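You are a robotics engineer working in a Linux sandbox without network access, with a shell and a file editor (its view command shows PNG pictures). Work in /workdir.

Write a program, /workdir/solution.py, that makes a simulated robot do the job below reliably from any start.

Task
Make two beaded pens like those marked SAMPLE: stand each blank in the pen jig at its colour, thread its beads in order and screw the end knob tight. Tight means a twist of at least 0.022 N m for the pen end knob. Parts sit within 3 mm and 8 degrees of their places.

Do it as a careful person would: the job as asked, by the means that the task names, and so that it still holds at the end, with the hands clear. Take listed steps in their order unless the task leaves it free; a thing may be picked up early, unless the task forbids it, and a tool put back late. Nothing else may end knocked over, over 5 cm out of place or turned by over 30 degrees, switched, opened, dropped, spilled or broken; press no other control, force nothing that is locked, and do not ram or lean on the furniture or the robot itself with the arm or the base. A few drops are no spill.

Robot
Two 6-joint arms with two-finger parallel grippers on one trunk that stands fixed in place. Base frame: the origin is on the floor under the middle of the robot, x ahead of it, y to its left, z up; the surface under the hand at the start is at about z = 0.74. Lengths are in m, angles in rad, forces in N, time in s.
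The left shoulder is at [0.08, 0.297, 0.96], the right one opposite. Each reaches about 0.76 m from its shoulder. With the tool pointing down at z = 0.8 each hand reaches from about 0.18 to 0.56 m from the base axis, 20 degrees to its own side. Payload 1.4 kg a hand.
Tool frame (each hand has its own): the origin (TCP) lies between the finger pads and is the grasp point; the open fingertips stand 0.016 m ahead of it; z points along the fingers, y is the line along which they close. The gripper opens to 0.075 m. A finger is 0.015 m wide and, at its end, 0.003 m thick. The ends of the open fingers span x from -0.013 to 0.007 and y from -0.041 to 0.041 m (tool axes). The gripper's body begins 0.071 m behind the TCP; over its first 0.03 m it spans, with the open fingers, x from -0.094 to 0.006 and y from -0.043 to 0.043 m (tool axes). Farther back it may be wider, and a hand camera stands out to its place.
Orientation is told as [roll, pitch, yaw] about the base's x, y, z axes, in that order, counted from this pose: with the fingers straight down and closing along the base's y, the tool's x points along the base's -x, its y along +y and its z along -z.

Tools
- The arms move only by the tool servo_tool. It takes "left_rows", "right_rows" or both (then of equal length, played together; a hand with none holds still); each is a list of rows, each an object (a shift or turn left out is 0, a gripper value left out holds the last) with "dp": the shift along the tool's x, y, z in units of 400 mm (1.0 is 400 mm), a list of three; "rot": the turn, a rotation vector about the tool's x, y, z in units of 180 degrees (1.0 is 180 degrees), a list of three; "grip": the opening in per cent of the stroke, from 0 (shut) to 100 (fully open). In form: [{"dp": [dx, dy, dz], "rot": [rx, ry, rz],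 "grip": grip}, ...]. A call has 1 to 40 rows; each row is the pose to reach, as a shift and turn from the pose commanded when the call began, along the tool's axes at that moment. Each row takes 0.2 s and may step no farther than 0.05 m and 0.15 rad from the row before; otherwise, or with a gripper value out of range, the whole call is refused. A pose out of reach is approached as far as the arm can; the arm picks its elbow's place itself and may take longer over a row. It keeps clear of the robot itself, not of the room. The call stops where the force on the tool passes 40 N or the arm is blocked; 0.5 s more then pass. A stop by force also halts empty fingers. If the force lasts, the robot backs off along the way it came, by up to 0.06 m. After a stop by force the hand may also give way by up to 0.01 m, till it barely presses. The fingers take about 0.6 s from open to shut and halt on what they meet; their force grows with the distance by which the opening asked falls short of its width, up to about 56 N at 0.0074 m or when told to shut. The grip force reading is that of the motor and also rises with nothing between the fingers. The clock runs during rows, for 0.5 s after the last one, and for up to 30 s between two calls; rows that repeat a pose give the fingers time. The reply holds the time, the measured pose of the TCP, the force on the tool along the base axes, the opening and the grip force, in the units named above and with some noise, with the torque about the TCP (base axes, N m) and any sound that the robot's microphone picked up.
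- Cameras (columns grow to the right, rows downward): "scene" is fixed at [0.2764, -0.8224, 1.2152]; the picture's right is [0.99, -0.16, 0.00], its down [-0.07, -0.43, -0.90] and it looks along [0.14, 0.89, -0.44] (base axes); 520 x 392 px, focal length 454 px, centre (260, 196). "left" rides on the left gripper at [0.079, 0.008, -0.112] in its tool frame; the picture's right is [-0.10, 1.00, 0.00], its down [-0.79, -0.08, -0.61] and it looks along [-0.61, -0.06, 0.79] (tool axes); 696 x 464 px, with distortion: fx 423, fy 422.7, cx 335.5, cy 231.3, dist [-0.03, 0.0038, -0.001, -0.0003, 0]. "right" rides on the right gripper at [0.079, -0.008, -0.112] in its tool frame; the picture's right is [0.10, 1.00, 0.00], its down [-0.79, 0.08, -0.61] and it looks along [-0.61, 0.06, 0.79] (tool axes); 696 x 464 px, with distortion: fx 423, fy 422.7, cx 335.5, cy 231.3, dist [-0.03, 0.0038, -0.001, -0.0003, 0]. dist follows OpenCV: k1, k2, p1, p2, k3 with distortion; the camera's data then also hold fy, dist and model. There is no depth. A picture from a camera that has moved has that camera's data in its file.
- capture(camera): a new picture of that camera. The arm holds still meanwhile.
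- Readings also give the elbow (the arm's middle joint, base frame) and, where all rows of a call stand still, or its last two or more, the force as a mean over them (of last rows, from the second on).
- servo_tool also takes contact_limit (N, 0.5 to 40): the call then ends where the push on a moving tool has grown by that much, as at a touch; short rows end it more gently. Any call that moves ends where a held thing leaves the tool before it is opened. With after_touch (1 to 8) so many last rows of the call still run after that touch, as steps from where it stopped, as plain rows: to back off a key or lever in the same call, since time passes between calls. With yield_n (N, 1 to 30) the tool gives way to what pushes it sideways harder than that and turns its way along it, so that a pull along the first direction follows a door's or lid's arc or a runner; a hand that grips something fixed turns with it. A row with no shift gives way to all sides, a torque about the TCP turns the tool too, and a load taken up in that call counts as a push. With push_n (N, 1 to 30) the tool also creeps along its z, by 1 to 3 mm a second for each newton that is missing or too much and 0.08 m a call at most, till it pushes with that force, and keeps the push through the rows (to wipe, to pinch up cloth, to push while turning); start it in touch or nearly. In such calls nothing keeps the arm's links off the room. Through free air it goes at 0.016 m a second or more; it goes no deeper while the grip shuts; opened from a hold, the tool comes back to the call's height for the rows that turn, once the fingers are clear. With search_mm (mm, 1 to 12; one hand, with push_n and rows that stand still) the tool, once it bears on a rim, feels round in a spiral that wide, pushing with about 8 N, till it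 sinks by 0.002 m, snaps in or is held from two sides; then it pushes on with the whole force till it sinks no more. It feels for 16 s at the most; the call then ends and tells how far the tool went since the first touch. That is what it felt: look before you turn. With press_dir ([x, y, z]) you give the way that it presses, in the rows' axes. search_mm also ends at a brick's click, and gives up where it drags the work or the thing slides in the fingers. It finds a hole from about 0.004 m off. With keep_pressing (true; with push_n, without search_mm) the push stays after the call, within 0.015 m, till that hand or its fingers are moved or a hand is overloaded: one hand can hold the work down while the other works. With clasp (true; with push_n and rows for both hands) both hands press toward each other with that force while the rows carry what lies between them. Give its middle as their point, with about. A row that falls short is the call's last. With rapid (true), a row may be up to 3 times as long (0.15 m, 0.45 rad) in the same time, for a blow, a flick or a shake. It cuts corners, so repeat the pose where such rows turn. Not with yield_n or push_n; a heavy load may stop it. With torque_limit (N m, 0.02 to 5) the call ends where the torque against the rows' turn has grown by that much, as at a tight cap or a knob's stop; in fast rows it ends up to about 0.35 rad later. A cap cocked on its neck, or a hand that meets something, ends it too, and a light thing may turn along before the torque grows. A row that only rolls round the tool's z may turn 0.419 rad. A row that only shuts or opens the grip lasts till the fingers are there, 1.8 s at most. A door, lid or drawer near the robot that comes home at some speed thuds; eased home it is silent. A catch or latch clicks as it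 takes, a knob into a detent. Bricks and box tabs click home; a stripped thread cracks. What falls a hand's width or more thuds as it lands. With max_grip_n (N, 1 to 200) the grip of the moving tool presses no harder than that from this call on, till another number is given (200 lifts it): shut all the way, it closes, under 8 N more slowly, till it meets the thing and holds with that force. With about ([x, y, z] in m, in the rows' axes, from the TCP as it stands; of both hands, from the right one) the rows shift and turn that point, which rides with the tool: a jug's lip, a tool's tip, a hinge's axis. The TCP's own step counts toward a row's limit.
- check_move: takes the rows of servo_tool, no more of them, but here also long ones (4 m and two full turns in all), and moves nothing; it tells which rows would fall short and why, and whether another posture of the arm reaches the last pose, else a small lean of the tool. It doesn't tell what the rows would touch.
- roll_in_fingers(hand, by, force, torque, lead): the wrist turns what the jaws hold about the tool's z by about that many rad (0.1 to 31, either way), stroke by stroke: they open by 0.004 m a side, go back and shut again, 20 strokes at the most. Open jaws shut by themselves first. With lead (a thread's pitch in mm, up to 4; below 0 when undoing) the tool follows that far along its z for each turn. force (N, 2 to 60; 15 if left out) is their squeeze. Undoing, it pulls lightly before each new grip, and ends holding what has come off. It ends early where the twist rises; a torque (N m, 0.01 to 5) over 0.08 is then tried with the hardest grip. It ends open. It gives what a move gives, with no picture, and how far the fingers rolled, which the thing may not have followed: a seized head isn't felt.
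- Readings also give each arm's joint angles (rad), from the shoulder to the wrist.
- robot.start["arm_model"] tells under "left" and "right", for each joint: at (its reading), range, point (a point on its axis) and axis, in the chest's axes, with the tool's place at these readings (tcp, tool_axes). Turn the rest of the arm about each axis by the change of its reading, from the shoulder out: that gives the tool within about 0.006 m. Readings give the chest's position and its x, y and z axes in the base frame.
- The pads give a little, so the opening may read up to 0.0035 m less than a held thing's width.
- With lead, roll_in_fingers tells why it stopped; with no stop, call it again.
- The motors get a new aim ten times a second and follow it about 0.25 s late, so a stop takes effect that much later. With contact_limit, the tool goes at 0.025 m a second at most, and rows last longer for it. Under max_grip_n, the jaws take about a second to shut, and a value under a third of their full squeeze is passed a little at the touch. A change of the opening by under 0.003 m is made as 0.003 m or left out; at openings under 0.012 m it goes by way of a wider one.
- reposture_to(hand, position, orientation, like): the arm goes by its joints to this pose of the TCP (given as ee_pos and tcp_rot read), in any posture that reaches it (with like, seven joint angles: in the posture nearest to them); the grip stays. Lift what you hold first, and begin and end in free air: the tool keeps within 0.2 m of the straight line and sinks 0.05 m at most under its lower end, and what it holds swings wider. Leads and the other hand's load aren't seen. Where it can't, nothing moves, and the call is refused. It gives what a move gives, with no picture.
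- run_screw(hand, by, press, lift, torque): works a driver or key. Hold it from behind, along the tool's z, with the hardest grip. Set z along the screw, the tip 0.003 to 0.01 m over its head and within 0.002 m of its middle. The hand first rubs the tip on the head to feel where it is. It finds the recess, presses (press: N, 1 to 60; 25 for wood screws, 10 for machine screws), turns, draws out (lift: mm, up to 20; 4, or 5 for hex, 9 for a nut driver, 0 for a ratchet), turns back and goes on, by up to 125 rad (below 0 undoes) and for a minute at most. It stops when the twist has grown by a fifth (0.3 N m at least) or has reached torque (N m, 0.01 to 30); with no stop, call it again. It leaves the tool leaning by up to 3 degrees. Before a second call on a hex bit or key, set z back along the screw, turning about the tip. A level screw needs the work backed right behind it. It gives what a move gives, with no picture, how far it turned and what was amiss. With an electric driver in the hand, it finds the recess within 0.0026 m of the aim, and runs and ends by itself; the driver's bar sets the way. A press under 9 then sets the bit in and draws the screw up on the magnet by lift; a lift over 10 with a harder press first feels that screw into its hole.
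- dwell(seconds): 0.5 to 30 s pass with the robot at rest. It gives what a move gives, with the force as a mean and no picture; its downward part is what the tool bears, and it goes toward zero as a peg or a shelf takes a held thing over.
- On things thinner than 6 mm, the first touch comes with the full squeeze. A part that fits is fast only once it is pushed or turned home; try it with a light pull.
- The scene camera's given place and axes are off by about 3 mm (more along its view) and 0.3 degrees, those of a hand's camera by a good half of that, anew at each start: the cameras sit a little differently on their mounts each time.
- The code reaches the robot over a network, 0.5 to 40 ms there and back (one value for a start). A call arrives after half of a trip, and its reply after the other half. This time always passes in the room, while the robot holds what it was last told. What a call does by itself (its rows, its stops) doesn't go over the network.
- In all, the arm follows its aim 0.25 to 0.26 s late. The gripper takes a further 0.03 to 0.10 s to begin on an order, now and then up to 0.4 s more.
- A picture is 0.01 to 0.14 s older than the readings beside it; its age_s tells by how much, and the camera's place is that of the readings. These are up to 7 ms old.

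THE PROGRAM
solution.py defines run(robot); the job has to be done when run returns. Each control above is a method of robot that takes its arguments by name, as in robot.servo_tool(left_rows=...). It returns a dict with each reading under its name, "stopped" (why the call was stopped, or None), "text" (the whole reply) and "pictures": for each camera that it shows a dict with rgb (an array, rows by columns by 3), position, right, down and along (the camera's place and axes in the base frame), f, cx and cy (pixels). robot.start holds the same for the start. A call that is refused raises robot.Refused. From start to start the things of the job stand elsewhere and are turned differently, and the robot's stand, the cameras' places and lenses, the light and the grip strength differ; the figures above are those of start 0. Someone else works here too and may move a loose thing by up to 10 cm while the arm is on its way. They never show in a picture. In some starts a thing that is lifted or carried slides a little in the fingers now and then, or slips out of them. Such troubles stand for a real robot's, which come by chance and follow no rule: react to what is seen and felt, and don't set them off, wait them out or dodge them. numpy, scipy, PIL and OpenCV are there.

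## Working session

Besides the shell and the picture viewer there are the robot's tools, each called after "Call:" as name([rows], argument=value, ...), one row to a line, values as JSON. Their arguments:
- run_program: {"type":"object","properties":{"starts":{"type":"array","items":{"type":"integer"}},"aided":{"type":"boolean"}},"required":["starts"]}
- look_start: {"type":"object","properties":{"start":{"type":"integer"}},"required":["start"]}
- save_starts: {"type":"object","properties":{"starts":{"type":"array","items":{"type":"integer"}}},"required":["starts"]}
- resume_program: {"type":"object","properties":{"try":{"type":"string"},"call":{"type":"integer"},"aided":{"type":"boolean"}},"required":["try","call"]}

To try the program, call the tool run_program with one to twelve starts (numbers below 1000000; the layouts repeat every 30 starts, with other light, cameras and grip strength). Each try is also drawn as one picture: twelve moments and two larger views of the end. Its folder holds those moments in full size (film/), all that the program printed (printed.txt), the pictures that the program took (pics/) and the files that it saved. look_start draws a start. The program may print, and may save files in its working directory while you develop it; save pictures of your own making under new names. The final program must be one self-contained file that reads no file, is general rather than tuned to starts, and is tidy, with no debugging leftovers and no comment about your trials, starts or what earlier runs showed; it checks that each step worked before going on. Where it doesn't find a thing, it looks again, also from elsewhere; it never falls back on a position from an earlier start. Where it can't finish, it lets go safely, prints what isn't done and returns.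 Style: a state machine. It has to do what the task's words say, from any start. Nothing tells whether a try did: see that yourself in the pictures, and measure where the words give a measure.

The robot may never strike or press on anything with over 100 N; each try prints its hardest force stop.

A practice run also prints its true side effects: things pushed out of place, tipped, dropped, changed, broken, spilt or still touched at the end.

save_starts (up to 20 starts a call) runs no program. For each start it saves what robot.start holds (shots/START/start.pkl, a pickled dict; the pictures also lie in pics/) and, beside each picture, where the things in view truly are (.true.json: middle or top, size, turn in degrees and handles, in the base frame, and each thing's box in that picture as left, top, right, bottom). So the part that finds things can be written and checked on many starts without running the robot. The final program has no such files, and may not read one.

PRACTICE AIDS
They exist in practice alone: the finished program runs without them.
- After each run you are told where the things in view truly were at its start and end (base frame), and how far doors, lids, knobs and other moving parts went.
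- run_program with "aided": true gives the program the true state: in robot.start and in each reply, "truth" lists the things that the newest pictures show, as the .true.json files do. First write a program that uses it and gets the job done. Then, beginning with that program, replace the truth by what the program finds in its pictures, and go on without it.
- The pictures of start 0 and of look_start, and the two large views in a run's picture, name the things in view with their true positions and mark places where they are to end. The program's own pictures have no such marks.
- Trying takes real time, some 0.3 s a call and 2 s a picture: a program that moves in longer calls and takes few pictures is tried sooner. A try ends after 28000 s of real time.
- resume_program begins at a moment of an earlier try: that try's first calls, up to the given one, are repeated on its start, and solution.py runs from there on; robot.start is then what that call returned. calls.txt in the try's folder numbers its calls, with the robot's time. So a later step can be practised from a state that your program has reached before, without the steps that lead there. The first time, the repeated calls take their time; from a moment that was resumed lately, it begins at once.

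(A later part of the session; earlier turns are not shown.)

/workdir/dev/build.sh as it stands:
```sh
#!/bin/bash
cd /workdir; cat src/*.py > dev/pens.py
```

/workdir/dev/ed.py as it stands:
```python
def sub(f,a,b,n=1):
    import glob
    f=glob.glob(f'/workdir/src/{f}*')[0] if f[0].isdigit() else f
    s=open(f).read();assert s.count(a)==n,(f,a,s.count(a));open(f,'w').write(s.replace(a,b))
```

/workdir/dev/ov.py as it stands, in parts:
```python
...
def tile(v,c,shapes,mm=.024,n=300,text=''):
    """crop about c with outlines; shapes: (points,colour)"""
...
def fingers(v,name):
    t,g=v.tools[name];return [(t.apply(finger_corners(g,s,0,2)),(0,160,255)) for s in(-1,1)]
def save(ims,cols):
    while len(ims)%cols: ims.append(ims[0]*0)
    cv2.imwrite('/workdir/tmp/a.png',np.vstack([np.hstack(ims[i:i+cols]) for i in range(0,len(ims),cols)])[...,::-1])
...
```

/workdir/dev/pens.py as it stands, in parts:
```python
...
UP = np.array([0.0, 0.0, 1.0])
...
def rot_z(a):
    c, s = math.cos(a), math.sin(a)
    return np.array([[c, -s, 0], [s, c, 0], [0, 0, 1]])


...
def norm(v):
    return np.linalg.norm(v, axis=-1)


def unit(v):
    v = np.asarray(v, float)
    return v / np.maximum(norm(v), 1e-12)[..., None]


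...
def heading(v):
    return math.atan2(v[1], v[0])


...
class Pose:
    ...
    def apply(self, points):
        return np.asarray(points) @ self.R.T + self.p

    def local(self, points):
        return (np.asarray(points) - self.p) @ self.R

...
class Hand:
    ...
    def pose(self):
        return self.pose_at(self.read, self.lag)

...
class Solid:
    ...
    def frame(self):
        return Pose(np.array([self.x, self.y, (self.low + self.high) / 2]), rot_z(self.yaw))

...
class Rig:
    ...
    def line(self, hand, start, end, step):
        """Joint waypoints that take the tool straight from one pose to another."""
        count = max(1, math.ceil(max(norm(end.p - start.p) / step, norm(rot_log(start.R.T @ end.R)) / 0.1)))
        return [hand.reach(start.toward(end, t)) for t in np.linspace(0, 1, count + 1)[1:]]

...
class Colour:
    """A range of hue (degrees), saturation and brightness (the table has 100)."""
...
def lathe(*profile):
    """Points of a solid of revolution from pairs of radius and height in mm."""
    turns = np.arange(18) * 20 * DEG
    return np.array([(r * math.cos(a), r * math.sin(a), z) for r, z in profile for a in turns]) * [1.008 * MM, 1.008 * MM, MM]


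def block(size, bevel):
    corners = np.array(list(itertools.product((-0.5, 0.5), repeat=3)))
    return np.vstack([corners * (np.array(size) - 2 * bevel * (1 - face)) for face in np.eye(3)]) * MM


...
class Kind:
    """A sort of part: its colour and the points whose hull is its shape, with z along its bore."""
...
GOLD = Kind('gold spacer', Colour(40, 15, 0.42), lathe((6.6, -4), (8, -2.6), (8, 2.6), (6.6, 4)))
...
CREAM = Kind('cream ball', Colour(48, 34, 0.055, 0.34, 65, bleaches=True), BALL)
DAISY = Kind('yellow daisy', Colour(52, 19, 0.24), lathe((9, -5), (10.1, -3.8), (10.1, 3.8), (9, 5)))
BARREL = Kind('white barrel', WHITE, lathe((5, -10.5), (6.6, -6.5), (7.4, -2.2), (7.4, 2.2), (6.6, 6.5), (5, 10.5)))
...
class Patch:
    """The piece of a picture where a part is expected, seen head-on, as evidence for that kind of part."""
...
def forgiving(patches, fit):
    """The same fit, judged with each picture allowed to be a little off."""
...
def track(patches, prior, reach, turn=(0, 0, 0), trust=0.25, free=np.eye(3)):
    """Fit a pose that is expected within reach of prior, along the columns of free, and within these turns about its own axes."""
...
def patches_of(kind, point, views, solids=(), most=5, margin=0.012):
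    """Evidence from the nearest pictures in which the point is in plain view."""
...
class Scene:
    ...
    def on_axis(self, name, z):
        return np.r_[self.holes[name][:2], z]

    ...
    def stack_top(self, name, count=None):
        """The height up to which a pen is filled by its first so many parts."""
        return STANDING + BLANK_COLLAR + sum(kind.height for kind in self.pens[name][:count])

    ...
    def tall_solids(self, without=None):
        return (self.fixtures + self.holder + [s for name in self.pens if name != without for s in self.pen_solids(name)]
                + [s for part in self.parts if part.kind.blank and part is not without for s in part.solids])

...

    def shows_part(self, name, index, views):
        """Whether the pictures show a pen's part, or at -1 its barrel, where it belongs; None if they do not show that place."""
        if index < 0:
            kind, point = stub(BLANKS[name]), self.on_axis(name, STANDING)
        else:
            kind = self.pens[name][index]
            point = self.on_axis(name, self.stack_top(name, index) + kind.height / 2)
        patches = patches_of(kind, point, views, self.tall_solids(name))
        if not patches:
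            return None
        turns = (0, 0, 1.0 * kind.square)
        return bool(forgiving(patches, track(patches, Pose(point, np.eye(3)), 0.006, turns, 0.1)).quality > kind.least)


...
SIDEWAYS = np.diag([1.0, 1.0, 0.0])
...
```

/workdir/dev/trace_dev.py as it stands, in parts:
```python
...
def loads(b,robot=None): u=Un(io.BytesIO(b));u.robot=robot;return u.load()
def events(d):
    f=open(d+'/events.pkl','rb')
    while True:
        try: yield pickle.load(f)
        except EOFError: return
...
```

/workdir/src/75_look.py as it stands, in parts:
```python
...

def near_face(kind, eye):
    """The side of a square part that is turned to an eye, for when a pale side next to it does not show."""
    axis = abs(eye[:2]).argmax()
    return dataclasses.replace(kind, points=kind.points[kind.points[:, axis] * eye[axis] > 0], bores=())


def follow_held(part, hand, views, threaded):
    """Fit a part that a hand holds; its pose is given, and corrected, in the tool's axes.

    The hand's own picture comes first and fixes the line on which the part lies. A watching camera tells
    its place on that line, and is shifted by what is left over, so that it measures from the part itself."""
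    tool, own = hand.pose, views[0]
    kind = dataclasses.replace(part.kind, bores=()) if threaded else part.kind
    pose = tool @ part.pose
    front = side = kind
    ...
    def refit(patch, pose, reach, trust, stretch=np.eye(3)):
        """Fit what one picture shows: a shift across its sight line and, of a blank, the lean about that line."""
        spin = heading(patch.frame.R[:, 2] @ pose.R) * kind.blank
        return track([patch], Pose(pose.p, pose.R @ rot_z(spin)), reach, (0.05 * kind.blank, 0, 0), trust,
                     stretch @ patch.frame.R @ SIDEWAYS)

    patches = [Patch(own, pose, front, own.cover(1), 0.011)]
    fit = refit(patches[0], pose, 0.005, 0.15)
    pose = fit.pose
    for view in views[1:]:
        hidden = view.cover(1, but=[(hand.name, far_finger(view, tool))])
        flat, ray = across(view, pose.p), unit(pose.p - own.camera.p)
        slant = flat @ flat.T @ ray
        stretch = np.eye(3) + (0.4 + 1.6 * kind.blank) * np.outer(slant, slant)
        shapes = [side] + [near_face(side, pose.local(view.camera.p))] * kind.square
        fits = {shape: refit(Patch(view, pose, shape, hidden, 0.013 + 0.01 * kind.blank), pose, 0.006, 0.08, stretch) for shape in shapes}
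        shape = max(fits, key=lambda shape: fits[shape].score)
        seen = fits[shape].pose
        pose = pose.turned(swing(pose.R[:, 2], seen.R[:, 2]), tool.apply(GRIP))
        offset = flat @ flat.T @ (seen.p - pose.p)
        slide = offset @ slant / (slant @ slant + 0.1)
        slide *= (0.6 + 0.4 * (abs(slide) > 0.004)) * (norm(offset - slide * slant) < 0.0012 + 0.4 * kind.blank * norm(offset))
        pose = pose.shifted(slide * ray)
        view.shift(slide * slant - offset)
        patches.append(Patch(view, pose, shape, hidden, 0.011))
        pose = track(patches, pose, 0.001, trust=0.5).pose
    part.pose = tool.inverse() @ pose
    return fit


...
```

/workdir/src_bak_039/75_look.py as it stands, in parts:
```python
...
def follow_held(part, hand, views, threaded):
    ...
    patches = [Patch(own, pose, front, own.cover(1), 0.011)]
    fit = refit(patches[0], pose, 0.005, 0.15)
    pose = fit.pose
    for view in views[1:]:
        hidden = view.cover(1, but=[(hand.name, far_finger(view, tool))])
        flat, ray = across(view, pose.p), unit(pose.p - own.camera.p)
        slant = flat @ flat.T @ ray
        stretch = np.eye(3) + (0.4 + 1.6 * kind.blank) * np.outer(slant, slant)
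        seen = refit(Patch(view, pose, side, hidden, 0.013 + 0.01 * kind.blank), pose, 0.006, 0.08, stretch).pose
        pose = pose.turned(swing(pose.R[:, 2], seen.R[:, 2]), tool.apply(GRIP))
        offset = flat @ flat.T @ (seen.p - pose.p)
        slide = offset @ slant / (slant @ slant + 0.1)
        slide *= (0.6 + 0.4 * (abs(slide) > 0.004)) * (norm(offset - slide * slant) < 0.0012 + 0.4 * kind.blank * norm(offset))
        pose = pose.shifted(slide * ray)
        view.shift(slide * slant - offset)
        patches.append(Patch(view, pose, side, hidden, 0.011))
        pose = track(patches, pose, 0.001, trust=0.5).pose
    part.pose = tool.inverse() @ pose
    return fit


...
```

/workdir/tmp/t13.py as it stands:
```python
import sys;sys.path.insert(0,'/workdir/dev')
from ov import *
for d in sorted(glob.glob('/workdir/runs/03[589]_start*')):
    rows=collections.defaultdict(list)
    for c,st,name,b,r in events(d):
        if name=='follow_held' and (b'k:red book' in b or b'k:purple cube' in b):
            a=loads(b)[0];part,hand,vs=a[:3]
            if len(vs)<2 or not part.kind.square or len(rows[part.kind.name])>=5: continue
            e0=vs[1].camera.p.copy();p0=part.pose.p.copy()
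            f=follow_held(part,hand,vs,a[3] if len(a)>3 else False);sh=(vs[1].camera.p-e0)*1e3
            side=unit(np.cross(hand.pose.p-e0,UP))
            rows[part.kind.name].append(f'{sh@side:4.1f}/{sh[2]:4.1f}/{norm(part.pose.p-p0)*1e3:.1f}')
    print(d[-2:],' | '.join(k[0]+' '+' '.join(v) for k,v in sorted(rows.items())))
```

```bash
cd /workdir && export OMP_NUM_THREADS=1 OPENBLAS_NUM_THREADS=1; python - <<'EOF'
import sys;sys.path.insert(0,'dev')
from ed import sub
sub('75','''        shapes = [side] + [near_face(side, pose.local(view.camera.p))] * kind.square
        fits = {shape: refit(Patch(view, pose, shape, hidden, 0.013 + 0.01 * kind.blank), pose, 0.006, 0.08, stretch) for shape in shapes}
        shape = max(fits, key=lambda shape: fits[shape].score)
        seen = fits[shape].pose
''','''        seen = refit(Patch(view, pose, side, hidden, 0.013 + 0.01 * kind.blank), pose, 0.006, 0.08, stretch).pose
''')
sub('75','patches.append(Patch(view, pose, shape, hidden, 0.011))','patches.append(Patch(view, pose, side, hidden, 0.011))')
s=open('src/75_look.py').read();i=s.index('def near_face');j=s.index('def follow_held');open('src/75_look.py','w').write(s[:i]+s[j:])
EOF
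sh dev/build.sh; cat > dev/tside.py <<'EOF'
"""side views in which the part fit shifts the watching camera much: green before the shift, red after"""
import sys;sys.path.insert(0,'/workdir/dev')
from ov import *
import multiprocessing as mp
def one(d):
    out=[];count=collections.Counter();stats=[]
    for c,st,name,b,r in events(d):
        if name=='follow_held':
            a=loads(b)[0];part,hand,vs=a[:3]
            if len(vs)<2 or part.kind.blank: continue
            key=(part.kind.name,c//60);count[key]+=1
            if count[key]>3: continue
            v0=loads(b)[0][2][1];p0=(hand.pose@part.pose)
            f=follow_held(part,hand,vs,a[3] if len(a)>3 else False);sh=vs[1].camera.p-v0.camera.p;pose=hand.pose@part.pose
            side=unit(np.cross(hand.pose.p-v0.camera.p,UP));stats.append((part.kind.name,sh@side*1e3,sh[2]*1e3))
            if count[key]<=2: out.append((norm(sh),key,tile(v0,pose.p,fingers(v0,hand.name)+[(pose.apply(part.kind.points),(0,255,0)),(pose.apply(part.kind.points)-sh,(255,0,0))],.02,220,text=f'{d[-2:]} {sh@side*1e3:.1f} {sh[2]*1e3:.1f}')))
    best={}
    for o in out:
        if o[0]>best.get(o[1],(0,))[0]: best[o[1]]=o
    return list(best.values()),stats
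if __name__=='__main__':
    R=mp.Pool(2).map(one,sorted(glob.glob('/workdir/runs/'+(sys.argv[1] if len(sys.argv)>1 else '03[589]')+'_start*')),1)
    S=[s for r in R for s in r[1]]
    for k in sorted({s[0] for s in S}):
        A=np.array([s[1:] for s in S if s[0]==k]);print(k,len(A),'side',np.percentile(abs(A[:,0]),(50,75,90,100)),'z',np.percentile(A[:,1],(0,10,50,90,100)))
    save([o[2] for o in sorted((o for r in R for o in r[0]),key=lambda o:-o[0])[:40]],8)
EOF
rm -f tmp/a.png; python dev/tside.py; cat tmp/tscene.txt | cut -c1-260
```

```text
cream ball 47 side [0.2 0.3 0.4 1. ] z [-4.1 -0.7 -0.1  0.4  0.9]
end knob 112 side [0.5 0.9 1.3 5.4] z [-2.7 -0.2  0.2  2.5 14.4]
gold spacer 139 side [0.3 0.6 4.5 8.6] z [-4.2 -1.2 -0.6  0.9  6.1]
green ball 40 side [0.2 0.4 0.5 1.3] z [-1.4 -1.  -0.5  0.1  0.3]
pink ball 39 side [0.2 0.2 0.4 0.9] z [-1.4 -0.7 -0.2  0.1  0.6]
purple cube 55 side [ 0.8  1.7  2.9 10.8] z [-5.1 -3.7 -1.  -0.4  0.1]
red book 65 side [0.4 1.3 2.1 4.3] z [-2.6 -1.9 -0.6 -0.1  1.1]
white barrel 43 side [0.3 0.4 0.6 0.9] z [-0.8 -0.5 -0.2  0.4  0.9]
yellow daisy 52 side [0.3 0.4 0.8 1.7] z [-3.  -1.1 -0.5  0.1  0.4]
```

View /workdir/tmp/a.png

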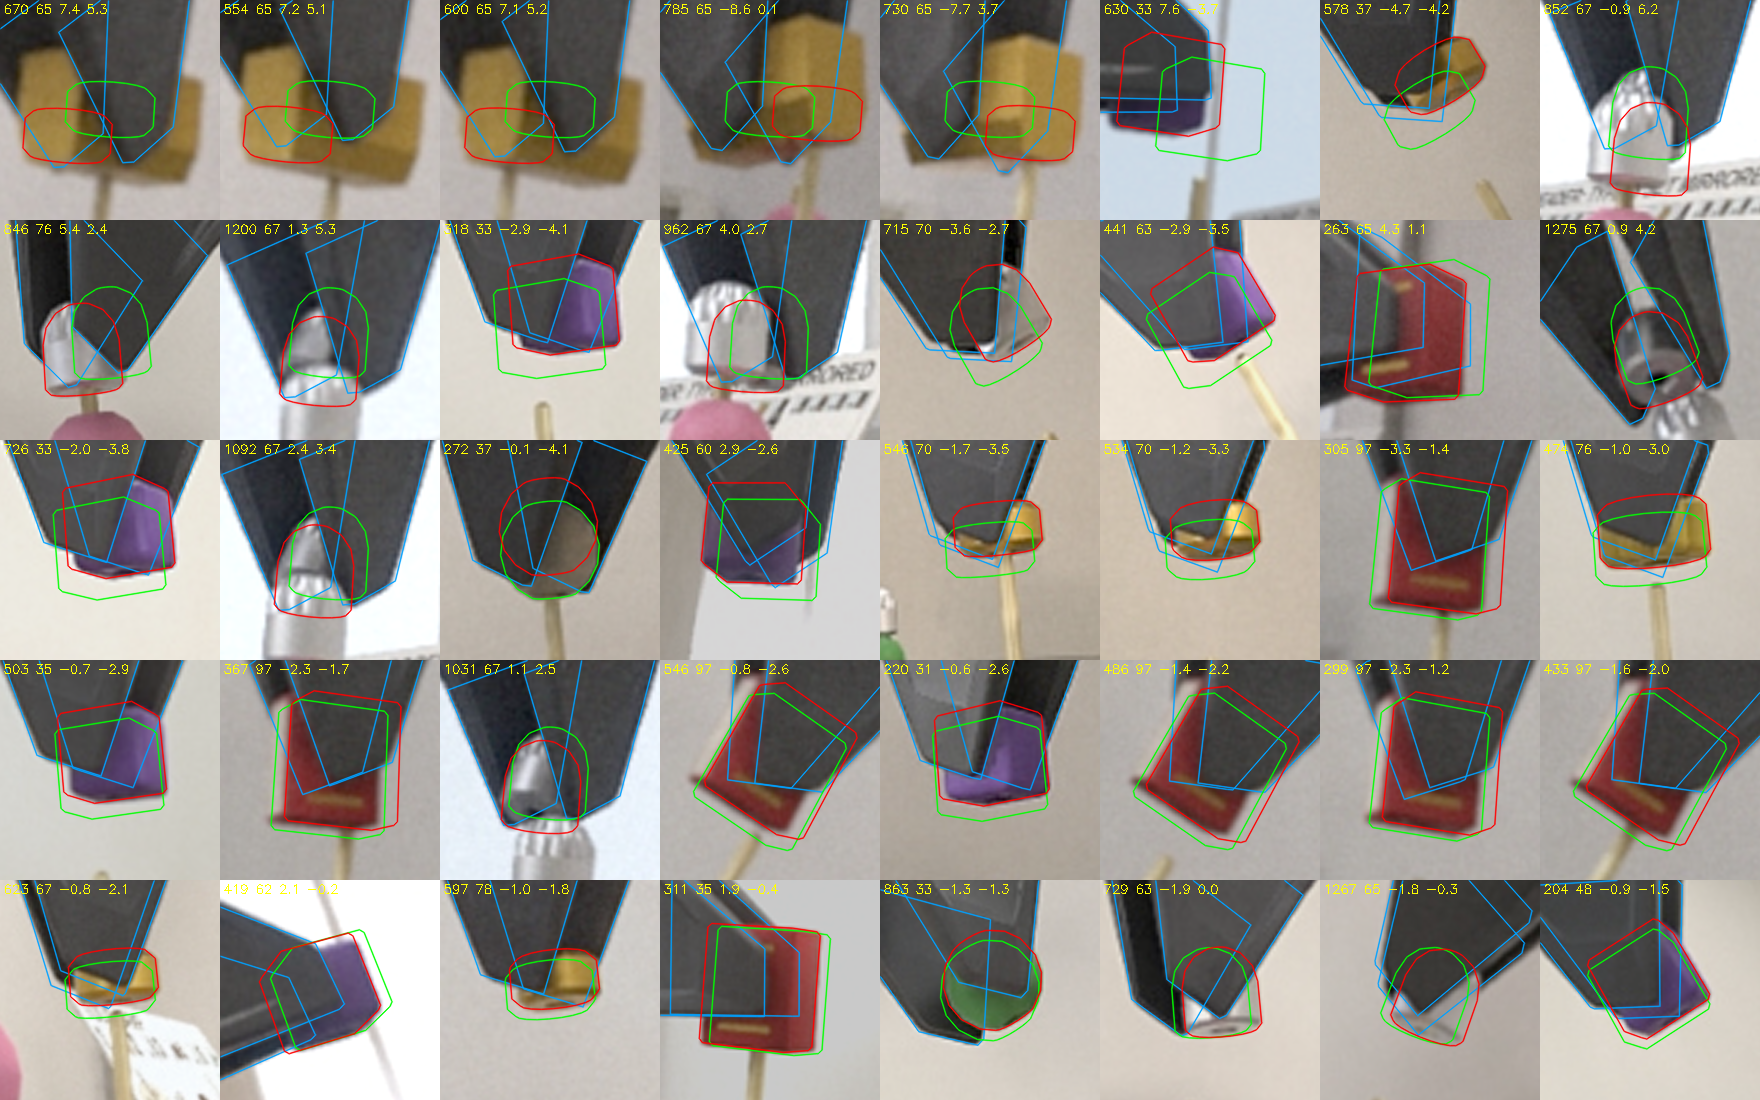

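```bash
cd /workdir && export OMP_NUM_THREADS=1 OPENBLAS_NUM_THREADS=1; python - <<'EOF'
import sys;sys.path.insert(0,'dev')
from ed import sub
sub('75','''        seen = refit(Patch(view, pose, side, hidden, 0.013 + 0.01 * kind.blank), pose, 0.006, 0.08, stretch).pose
''','''        shapes = [side] + [near_cover(side, pose.local(view.camera.p))] * (part.kind is BOOK)
        seen = refit([Patch(view, pose, shape, hidden, 0.013 + 0.01 * kind.blank) for shape in shapes], pose, 0.006, 0.08, stretch).pose
''')
sub('75','patches.append(Patch(view, pose, side, hidden, 0.011))','patches += [Patch(view, pose, shape, hidden, 0.011) for shape in shapes]')
sub('75','''    def refit(patch, pose, reach, trust, stretch=np.eye(3)):
        """Fit what one picture shows: a shift across its sight line and, of a blank, the lean about that line."""
        spin = heading(patch.frame.R[:, 2] @ pose.R) * kind.blank
        return track([patch], Pose(pose.p, pose.R @ rot_z(spin)), reach, (0.05 * kind.blank, 0, 0), trust,
                     stretch @ patch.frame.R @ SIDEWAYS)
''','''    def refit(patches, pose, reach, trust, stretch=np.eye(3)):
        """Fit what one picture shows: a shift across its sight line and, of a blank, the lean about that line."""
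        axes = patches[0].frame.R
        spin = heading(axes[:, 2] @ pose.R) * kind.blank
        return track(patches, Pose(pose.p, pose.R @ rot_z(spin)), reach, (0.05 * kind.blank, 0, 0), trust, stretch @ axes @ SIDEWAYS)
''')
sub('75','fit = refit(patches[0], pose, 0.005, 0.15)','fit = refit(patches, pose, 0.005, 0.15)')
sub('75','''def follow_held(''','''def near_cover(book, eye):
    """The cover of a book that is turned to an eye; the pale pages beside it may not show."""
    return dataclasses.replace(book, points=book.points[book.points[:, 1] * eye[1] > 0], bores=())


def follow_held(''')
sub('50',"""         Kind('red book', Colour(0, 14, 0.48), block((17.8, 11.8, 21.8), 0.7), square=True),
""","")
sub('50',"BEADS = [GOLD, CREAM, DAISY, BARREL,","BOOK = Kind('red book', Colour(0, 14, 0.48), block((17.8, 11.8, 21.8), 0.7), square=True)\nBEADS = [GOLD, CREAM, DAISY, BARREL, BOOK,")
EOF
sh dev/build.sh; python tmp/t13.py | sed 's/ p .*| / /'; cat tmp/tscene.txt | cut -c1-260
```

```text
30 
31 r -0.0/-0.2/0.1 -0.2/-0.2/0.2 -0.0/-0.0/0.1 -0.0/ 0.1/0.1
33 r -0.4/-0.5/0.8 -0.1/-0.2/0.4  0.2/-0.5/0.5
35 r  0.1/-0.5/0.4  0.2/-0.7/0.5  1.3/-0.8/2.2  0.2/-0.2/2.3  0.5/-0.7/0.3
37 r  1.1/-0.7/1.5  0.5/-0.3/0.7  0.1/-0.2/0.3 -0.1/-0.2/0.1
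48 p -0.9/-1.5/1.9 -0.3/-1.3/0.9  0.1/-1.0/0.5
60 r  0.4/-0.9/1.1  0.1/-0.6/0.4 -0.0/-0.4/0.3 -0.1/-0.3/0.1 -0.1/-0.3/0.1
67 r -0.8/-0.6/1.0 -0.6/-0.8/0.1 -0.6/-0.6/0.3
61 r -0.0/-0.1/0.2 -0.1/-0.1/0.2  0.0/-0.1/0.1 -0.2/-0.1/0.2
62 r  0.3/-0.8/1.0 -0.2/-0.6/0.3 -0.1/-0.2/0.2
63 r -1.0/-0.4/1.4 -0.6/-0.1/0.6 -0.3/ 0.1/0.4 -0.3/ 0.2/0.1 -0.4/ 0.3/0.2
65 r -1.8/ 2.3/0.1  0.5/-0.9/0.7 -0.3/ 0.2/1.1  0.2/-0.3/0.8
70 r -0.1/ 0.4/0.7  0.2/ 0.4/0.4  0.2/ 0.4/0.4
76 r -0.1/-0.9/0.6 -0.2/-0.8/0.3 -0.4/-0.6/0.1 -0.5/-0.7/0.1 -0.5/-0.5/0.2
78 r -0.2/-0.3/0.1 -0.2/-0.2/0.2 -0.3/-0.2/0.2
97 r  0.5/ 0.4/0.3 -0.3/-0.3/1.9 -0.0/-0.2/0.2  0.3/ 0.0/0.5  0.2/-0.1/0.2
0 ['cgrgp', 'pywgg'] 2 ['X gold [0.57 0.46] q1.05']
1 ['cgrgp', 'pywgg'] 2 ['cream e=[-0.33  0.35  0.02] tilt 32/38 q2.10']
2 ['cgrgp', 'pywgg'] 2 ['purpl e=[-1.36  2.08 -0.56] tilt 39/40 q1.60', 'X end  [ 0.64 -0.34] q0.64']
5 ['cgrgp', 'pywgg'] 2 ['red b e=[-0.05  0.72  0.68] tilt 87/90 q1.26']
8 ['cgrgp', 'pywgg'] 2 ['cream e=[-0.77 -1.2  -1.84] tilt 53/59 q2.08', 'yello e=[-2.23 -2.02 -2.71] tilt 0/0 q1.90']
10 ['cgrgp', 'pywgg'] 2 ['end k e=[-1.88 -0.07  0.36] tilt 90/90 q1.38']
11 ['cgrgp', 'pywgg'] 2 ['cream e=[-1.06  0.11 -1.6 ] tilt 80/80 q1.85', 'red b e=[-1.75  0.08  1.57] tilt 89/90 q1.69', 'X end  [ 0.71 -0.25] q0.76']
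16 ['cgrgp', 'pywgg'] 2 ['gold  e=[-0.01 -0.05  0.83] tilt 56/58 q1.36']
17 ['cgrgp', 'pgywg'] 2 ['purpl e=[-0.89 -1.39  0.05] tilt 90/90 q1.56', 'white e=[-1.82 -2.01  2.95] tilt 0/0 q1.83', 'X yell [0.6  0.29] q0.74', 'X yell [0.58 0.29] q0.72', 'X end  [ 0.71 -0.37] q0.91']
18 ['cgrgp', 'pywgg'] 2 ['gold  e=[-2.84  1.14 -2.37] tilt 0/29 q1.41', 'white e=[-1.57  1.2   0.11] tilt 90/85 q1.52', 'X whit [ 0.64 -0.34] q0.74']
22 ['cgrgp', 'pywgg'] 2 ['teal  e=[-5.38  2.34 -0.93] tilt 0/0 q1.21', 'end k e=[-1.48  0.59  0.26] tilt 90/90 q1.34']
28 ['cgrgp', 'pywgg'] 2 ['end k e=[ 1.86 -0.78 -0.48] tilt 0/90 q1.12', 'X gold [0.58 0.29] q0.70']
```

```bash
cd /workdir && export OMP_NUM_THREADS=1 OPENBLAS_NUM_THREADS=1; cat > tmp/t14.py <<'EOF'
import sys;sys.path.insert(0,'/workdir/dev')
from ov import *
import multiprocessing as mp
def bare(sc,name,z,h,vs):
    kind=Kind('rod',BRASS,lathe((1.5,-h/2/MM),(1.5,h/2/MM)),bores=(),cut=(-1,1));p=sc.on_axis(name,z)
    ps=patches_of(kind,p,vs,sc.tall_solids(name))
    return forgiving(ps,track(ps,Pose(p,NO_TURN),.006,trust=.1,free=SIDEWAYS)).quality if ps else np.nan
def one(d):
    out=[]
    for c,st,name,b,r in events(d):
        if name=='shows_part':
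            sc,n,i,vs=loads(b)[0]
            if i<0 or sc.pens[n][i] is KNOB: continue
            k=sc.pens[n][i];top=sc.stack_top(n,i+1);p=sc.on_axis(n,top-k.height/2)
            ps=patches_of(k,p,vs,sc.tall_solids(n));q=forgiving(ps,track(ps,Pose(p,np.eye(3)),.006,(0,0,1.*k.square),.1)).quality if ps else np.nan
            nxt=np.nan;q2=np.nan
            if i<4 and i==len(sc.pens[n])-1:
                k2={'pink':[0,GOLD,BOOK,GOLD,BEADS[5]],'teal':[0,DAISY,BARREL,GOLD,BEADS[6]]}[n][i+1]
                nxt=bare(sc,n,top+k2.height/2,k2.height-2*MM,vs);p=sc.on_axis(n,top+k2.height/2)
                ps=patches_of(k2,p,vs,sc.tall_solids(n));q2=forgiving(ps,track(ps,Pose(p,np.eye(3)),.006,(0,0,1.*k2.square),.1)).quality if ps else np.nan
            out.append((f'{d[-2:]}:{c}',k.name,len(vs),q,bare(sc,n,top-k.height/2,k.height-2*MM,vs),nxt,q2,k2.name if nxt==nxt else ''))
    return out
R=[x for r in mp.Pool(2).map(one,sorted(glob.glob('/workdir/runs/03[589]_start*')),1) for x in r]
np.set_printoptions(precision=2)
for k in sorted({r[1] for r in R}):
    A=np.array([r[3:5] for r in R if r[1]==k]);B=np.array([r[5:7] for r in R if r[7]==k]).reshape(-1,2)
    print(k,len(A),'there: own',np.nanpercentile(A[:,0],(0,10,50)),'rod',np.nanpercentile(A[:,1],(50,90,100)),'| absent: own',np.nanpercentile(B[:,1],(50,90,100)) if len(B) else '','rod',np.nanpercentile(B[:,0],(0,10,50)) if len(B) else '')
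for r in R:
    if r[3]<.65: print(r)
EOF
python tmp/t14.py 2>&1 | cut -c1-220
```

```text
cream ball 16 there: own [0.97 1.02 1.17] rod [0.46 0.73 1.53] | absent: own  rod 
gold spacer 43 there: own [0.9  1.04 1.26] rod [0.68 0.84 0.96] | absent: own [0.11 0.23 0.48] rod [0.64 1.19 1.64]
green ball 15 there: own [1.2  1.26 1.45] rod [0.15 0.28 0.54] | absent: own [0.04 0.07 0.09] rod [1.35 1.43 1.67]
pink ball 16 there: own [1.31 1.37 1.47] rod [0.2  0.31 0.32] | absent: own [0.01 0.04 0.1 ] rod [1.44 1.47 1.69]
purple cube 20 there: own [0.04 0.14 1.44] rod [0.42 1.51 1.83] | absent: own  rod 
red book 14 there: own [0.85 0.99 1.16] rod [0.44 0.78 0.85] | absent: own [0.14 0.25 0.41] rod [0.97 1.08 1.38]
white barrel 19 there: own [-0.03  0.47  0.64] rod [0.2  0.44 0.5 ] | absent: own [0.13 0.43 0.48] rod [0.16 0.18 1.38]
yellow daisy 19 there: own [1.35 1.43 1.67] rod [0.61 0.96 0.97] | absent: own [0.12 0.2  0.27] rod [1.15 1.38 1.65]
('31:306', 'white barrel', 2, np.float64(0.6438263418670037), np.float64(0.1766838937562244), np.float64(1.7641635904702784), np.float64(0.002310729160140877), 'gold spacer')
('33:336', 'purple cube', 2, np.float64(0.15517477480106573), np.float64(1.8321993285637383), np.float64(1.6975645415799356), np.float64(0.05654948363741236), 'yellow daisy')
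('33:343', 'purple cube', 3, np.float64(0.10225203134514203), np.float64(1.4654329774852985), np.float64(1.3979906856801099), np.float64(0.039245926967400126), 'yellow daisy')
('33:656', 'purple cube', 3, np.float64(0.038773753056830514), np.float64(1.6252981353675384), np.float64(1.6057142860226576), np.float64(0.20144750343923382), 'yellow daisy')
('35:588', 'white barrel', 2, np.float64(0.5851446855387092), np.float64(0.20412806776808334), np.float64(1.5418156558403882), np.float64(0.06110585273974567), 'gold spacer')
('60:573', 'white barrel', 3, np.float64(0.6069058768989604), np.float64(0.06719302946635142), np.float64(1.6661799217732272), np.float64(0.08106529712949344), 'gold spacer')
('61:525', 'white barrel', 2, np.float64(0.5664339305722276), np.float64(0.18259039912617417), np.float64(1.8049906746553415), np.float64(-0.04474292679162185), 'gold spacer')
('65:888', 'white barrel', 3, np.float64(0.6013013745919684), np.float64(0.19695636168221198), np.float64(1.1389966718039555), np.float64(0.14268038540852038), 'gold spacer')
('76:576', 'white barrel', 3, np.float64(0.6335407660216974), np.float64(0.05300413986838818), np.float64(1.653447113541326), np.float64(0.07566499412403621), 'gold spacer')
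('78:395', 'white barrel', 2, np.float64(-0.027797504666151718), np.float64(0.1949357382949813), np.float64(1.846915827793287), np.float64(0.1537805794318549), 'gold spacer')
('78:406', 'white barrel', 3, np.float64(0.5521919097841489), np.float64(0.15398109160356832), np.float64(1.4270617018503429), np.float64(0.22354470777472302), 'gold spacer')
('97:723', 'white barrel', 2, np.float64(0.45440402698509574), np.float64(0.17025418473500378), np.float64(1.7901099564315923), np.float64(-0.04825993436944756), 'gold spacer')
('97:734', 'white barrel', 3, np.float64(0.47847525910358396), np.float64(0.15508234440193333), np.float64(1.2942635284878947), np.float64(0.11167765127588698), 'gold spacer')
```

```bash
cd /workdir && grep -h "find_marks \(pink\|green\) ball.*foot" runs/03[5-9]*/log.txt | cut -c1-130 | head -50; grep -B1 -A6 "no free way" runs/039_start63/log.txt runs/039_start76/log.txt | cut -c1-170
```

```text
   689 find_marks pink ball q1.68 seen0.88 d[-0.1 -3.   4. ] at[500.7 -57.4 900.2] foot[ 0.4 -0.  11.8]
   692 find_marks pink ball q1.63 seen0.90 d[ 0.3 -0.7  2.9] at[502.1 -57.6 906.8] foot[ 0.1  0.7 12.6]
   859 find_marks green ball q1.46 seen0.85 d[ 1.8 -3.3 -0.5] at[ 501.1 -126.6  895.3] foot[-0.2  0.4 12.7]
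   863 find_marks green ball q1.49 seen0.85 d[ 1.  -0.8  3.9] at[ 502.  -126.6  903.8] foot[-1.2  1.2 13.4]
   921 find_marks pink ball q1.71 seen0.87 d[ 1.1 -4.  -1.1] at[ 500.7 -108.9  894.3] foot[-0.8  0.1 13.1]
   925 find_marks pink ball q1.65 seen0.87 d[ 1.2 -0.8  2.4] at[ 501.8 -108.9  899.9] foot[-1.8  1.  14. ]
   1093 find_marks green ball q1.47 seen0.85 d[ 1.8 -2.9 -1.8] at[ 501.1 -177.5  893.6] foot[-1.7  0.8 13.5]
   1097 find_marks green ball q1.53 seen0.83 d[ 1.  -1.   3.4] at[ 501.2 -177.1  900.6] foot[-2.5  1.8 13.6]
   787 find_marks pink ball q1.79 seen0.85 d[-0.9 -2.1 -0.7] at[500.6 -56.5 894.2] foot[ 1.  -0.4 12.3]
   791 find_marks pink ball q1.77 seen0.86 d[ 0.4 -0.2  3.2] at[500.5 -56.3 900.9] foot[ 0.7 -0.2 12.6]
   1048 find_marks green ball q1.63 seen0.83 d[ 1.8 -5.9 -2.1] at[ 503.2 -127.8  892.5] foot[-1.4  1.2 14.1]
   1052 find_marks green ball q1.63 seen0.83 d[ 0.8 -0.5  2.7] at[ 504.3 -127.7  898.6] foot[-2.2  1.8 14.8]
   753 find_marks pink ball q1.75 seen0.90 d[ 0.3 -0.3 -0.2] at[497.3  -3.8 895.6] foot[ 1.2 -0.5 12. ]
   758 find_marks pink ball q1.71 seen0.88 d[0.6 0.4 4.6] at[495.2  -4.7 905. ] foot[ 0.7 -0.8 12.2]
   921 find_marks green ball q1.60 seen1.00 d[ 4.7  0.9 -0.2] at[502.9 -72.7 894.5] foot[-0.5 -0.8 12.5]
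   927 find_marks green ball q1.56 seen0.98 d[1.3 0.6 4.4] at[498.4 -74.2 903.3] foot[-1.6 -1.2 12.6]
   734 find_marks pink ball q1.73 seen0.82 d[-2.5 -0.1 -1.3] at[497.8  -7.7 895.8] foot[ 0.4  0.8 13.2]
   737 find_marks pink ball q1.77 seen0.82 d[ 0.5 -0.5  2.7] at[497.8  -8.3 901.7] foot[-0.1  1.3 13.7]
   664 find_marks pink ball q1.64 seen0.89 d[-2.2 -3.2 -1.4] at[497.4 -59.1 893.8] foot[-0.   1.6 12.9]
   668 find_marks pink ball q1.63 seen0.89 d[ 0.3 -0.3  4.6] at[498.9 -57.6 903. ] foot[-0.2  1.9 13. ]
   742 find_marks green ball q1.58 seen0.85 d[ 2.2 -0.1 -0.3] at[ 500.4 -125.2  895.7] foot[ 0.1 -0.4 12.3]
   747 find_marks green ball q1.68 seen0.85 d[1.1 0.5 3.4] at[ 500.9 -124.9  903.2] foot[-0.9 -0.8 13.1]
   682 find_marks pink ball q1.47 seen0.82 d[ 0.2 -0.9  0.6] at[499.9 -54.9 895. ] foot[ 0.9 -0.2 11.4]
   687 find_marks pink ball q1.55 seen0.81 d[0.3 0.2 3.7] at[497.7 -55.9 902.4] foot[ 0.7 -0.3 11.4]
   770 find_marks green ball q1.74 seen1.00 d[ 3.6  1.3 -0.9] at[ 505.3 -125.1  893. ] foot[-1.5 -1.  12.9]
   776 find_marks green ball q1.67 seen1.00 d[1.2 0.4 3.9] at[ 500.3 -127.5  900.5] foot[-2.3 -1.2 13. ]
   749 find_marks pink ball q1.63 seen0.89 d[ 0.9 -0.8 -0.6] at[ 501.6 -104.9  894.7] foot[ 2.7  0.7 11.9]
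   754 find_marks pink ball q1.63 seen0.88 d[1.6 0.7 2.9] at[ 498.3 -105.2  901.2] foot[ 1.4  0.1 12.5]
   830 find_marks green ball q1.65 seen0.83 d[ 1.7 -0.2 -0.6] at[ 500.6 -175.   894.4] foot[ 1.4 -0.1 12.2]
   834 find_marks green ball q1.67 seen0.82 d[1.1 0.2 2.6] at[ 500.4 -174.6  900.2] foot[ 0.5 -0.3 12.8]
   1178 find_marks pink ball q1.73 seen0.85 d[ 1.1 -0.9 -2. ] at[499.9 -53.1 892.8] foot[-0.3 -0.3 13.6]
   1182 find_marks pink ball q1.71 seen0.85 d[0.6 0.4 2.8] at[500.1 -53.4 899. ] foot[-0.8 -0.6 14.1]
   1280 find_marks green ball q1.65 seen0.82 d[ 4.4  1.4 -1.5] at[ 504.8 -123.8  892.9] foot[-1.1 -0.4 13.5]
   1286 find_marks green ball q1.70 seen0.82 d[2.2 1.3 2.9] at[ 502.8 -124.3  900.4] foot[-3.1 -1.5 15.2]
   647 find_marks pink ball q1.30 seen0.81 d[ 1.6 -2.5  0.3] at[502.7  -9.7 895.2] foot[-0.8  0.1 11.1]
   653 find_marks pink ball q1.38 seen0.83 d[ 0.9 -0.6  4.6] at[500.3  -7.4 904.1] foot[-1.4  0.5 11.2]
   734 find_marks green ball q1.40 seen0.85 d[ 3.6  0.5 -0.7] at[503.1 -74.1 894.2] foot[-0.7 -1.2 12.9]
   739 find_marks green ball q1.44 seen0.85 d[1.2 0.6 2.6] at[500.7 -74.9 900.1] foot[-1.7 -1.7 13.6]
   821 find_marks pink ball q1.33 seen0.88 d[-3.7 11.7  2.3] at[503.5  -3.1 894.4] foot[  5.3 -12.1   6.9]
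   825 find_marks pink ball q1.62 seen1.00 d[-0.7 -1.3 -3. ] at[502.5  -3.5 895.3] foot[  6.  -10.8  13.8]
   978 find_marks pink ball q0.09 seen0.68 d[ 0.7 -0.   1.2] at[499.9 -34.4 886.1] foot[3.  0.7 5.2]
   982 find_marks pink ball q0.07 seen0.80 d[0.4 0.5 0.8] at[498.9 -34.  892.6] foot[ 2.6  0.2 10. ]
   1114 find_marks green ball q1.56 seen1.00 d[-0.3 -4.6 -1.2] at[500.9 -79.1 894.8] foot[-0.6  1.9 13. ]
   1118 find_marks green ball q1.59 seen0.97 d[ 0.5 -0.6  2.9] at[500.1 -78.  900.7] foot[-1.   2.4 13.2]
   797 find_marks pink ball q1.76 seen0.85 d[ 2.4  1.3 -0.8] at[499.4 -54.2 894.3] foot[ 0.2  0.3 12.4]
   802 find_marks pink ball q1.79 seen0.85 d[1.  0.4 3.2] at[496.3 -55.5 900.9] foot[-0.6  0.  12.7]
   947 find_marks green ball q0.02 seen0.77 d[-1.5  2.1 -0.2] at[ 486.  -127.5  885.6] foot[ 0.9 -3.3  8.8]
   951 find_marks green ball q0.02 seen0.82 d[ 1.1 -0.5  2. ] at[ 485.9 -128.4  891.6] foot[-0.2 -2.8 11. ]
runs/039_start63/log.txt-   TEXT 592 right hand would fall short: row 27, 28, 29, 30, 31, 32 (row 27: joint 6 at its end (1 is at the shoulder); short by 0.005 m and 2.81
runs/039_start63/log.txt:pick: no free way for the right hand
runs/039_start63/log.txt-== 592 recover ('teal', 4) t726 real820
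runs/039_start63/log.txt-   601 shows_part teal 3 True
runs/039_start63/log.txt-== 601 survey ('teal', 4) t743 real829
runs/039_start63/log.txt-   646 find_loose None
runs/039_start63/log.txt-== 646 inspect ('teal', 4) t778 real883
runs/039_start63/log.txt-   654 locate green ball q2.24 at[485.1 -36.9 748.4] tilt0 e[-0.9 -0.9  0.4] T180
--
runs/039_start76/log.txt-   TEXT 567 left hand would fall short: row 26, 27, 28 (row 26: the arm would meet the other arm; short by 0.007 m and 0.035 rad; no clear postur
runs/039_start76/log.txt:pick: no free way for the left hand
runs/039_start76/log.txt-== 567 recover ('teal', 3) t696 real773
runs/039_start76/log.txt-   576 shows_part teal 2 True
runs/039_start76/log.txt-== 576 survey ('teal', 3) t712 real782
runs/039_start76/log.txt-   621 find_loose None
runs/039_start76/log.txt-== 621 inspect ('teal', 3) t747 real835
runs/039_start76/log.txt-   629 locate gold spacer q1.46 at[ 288.4 -250.2  749. ] tilt126 e[ 0.4 -0.2  1. ] T59
```

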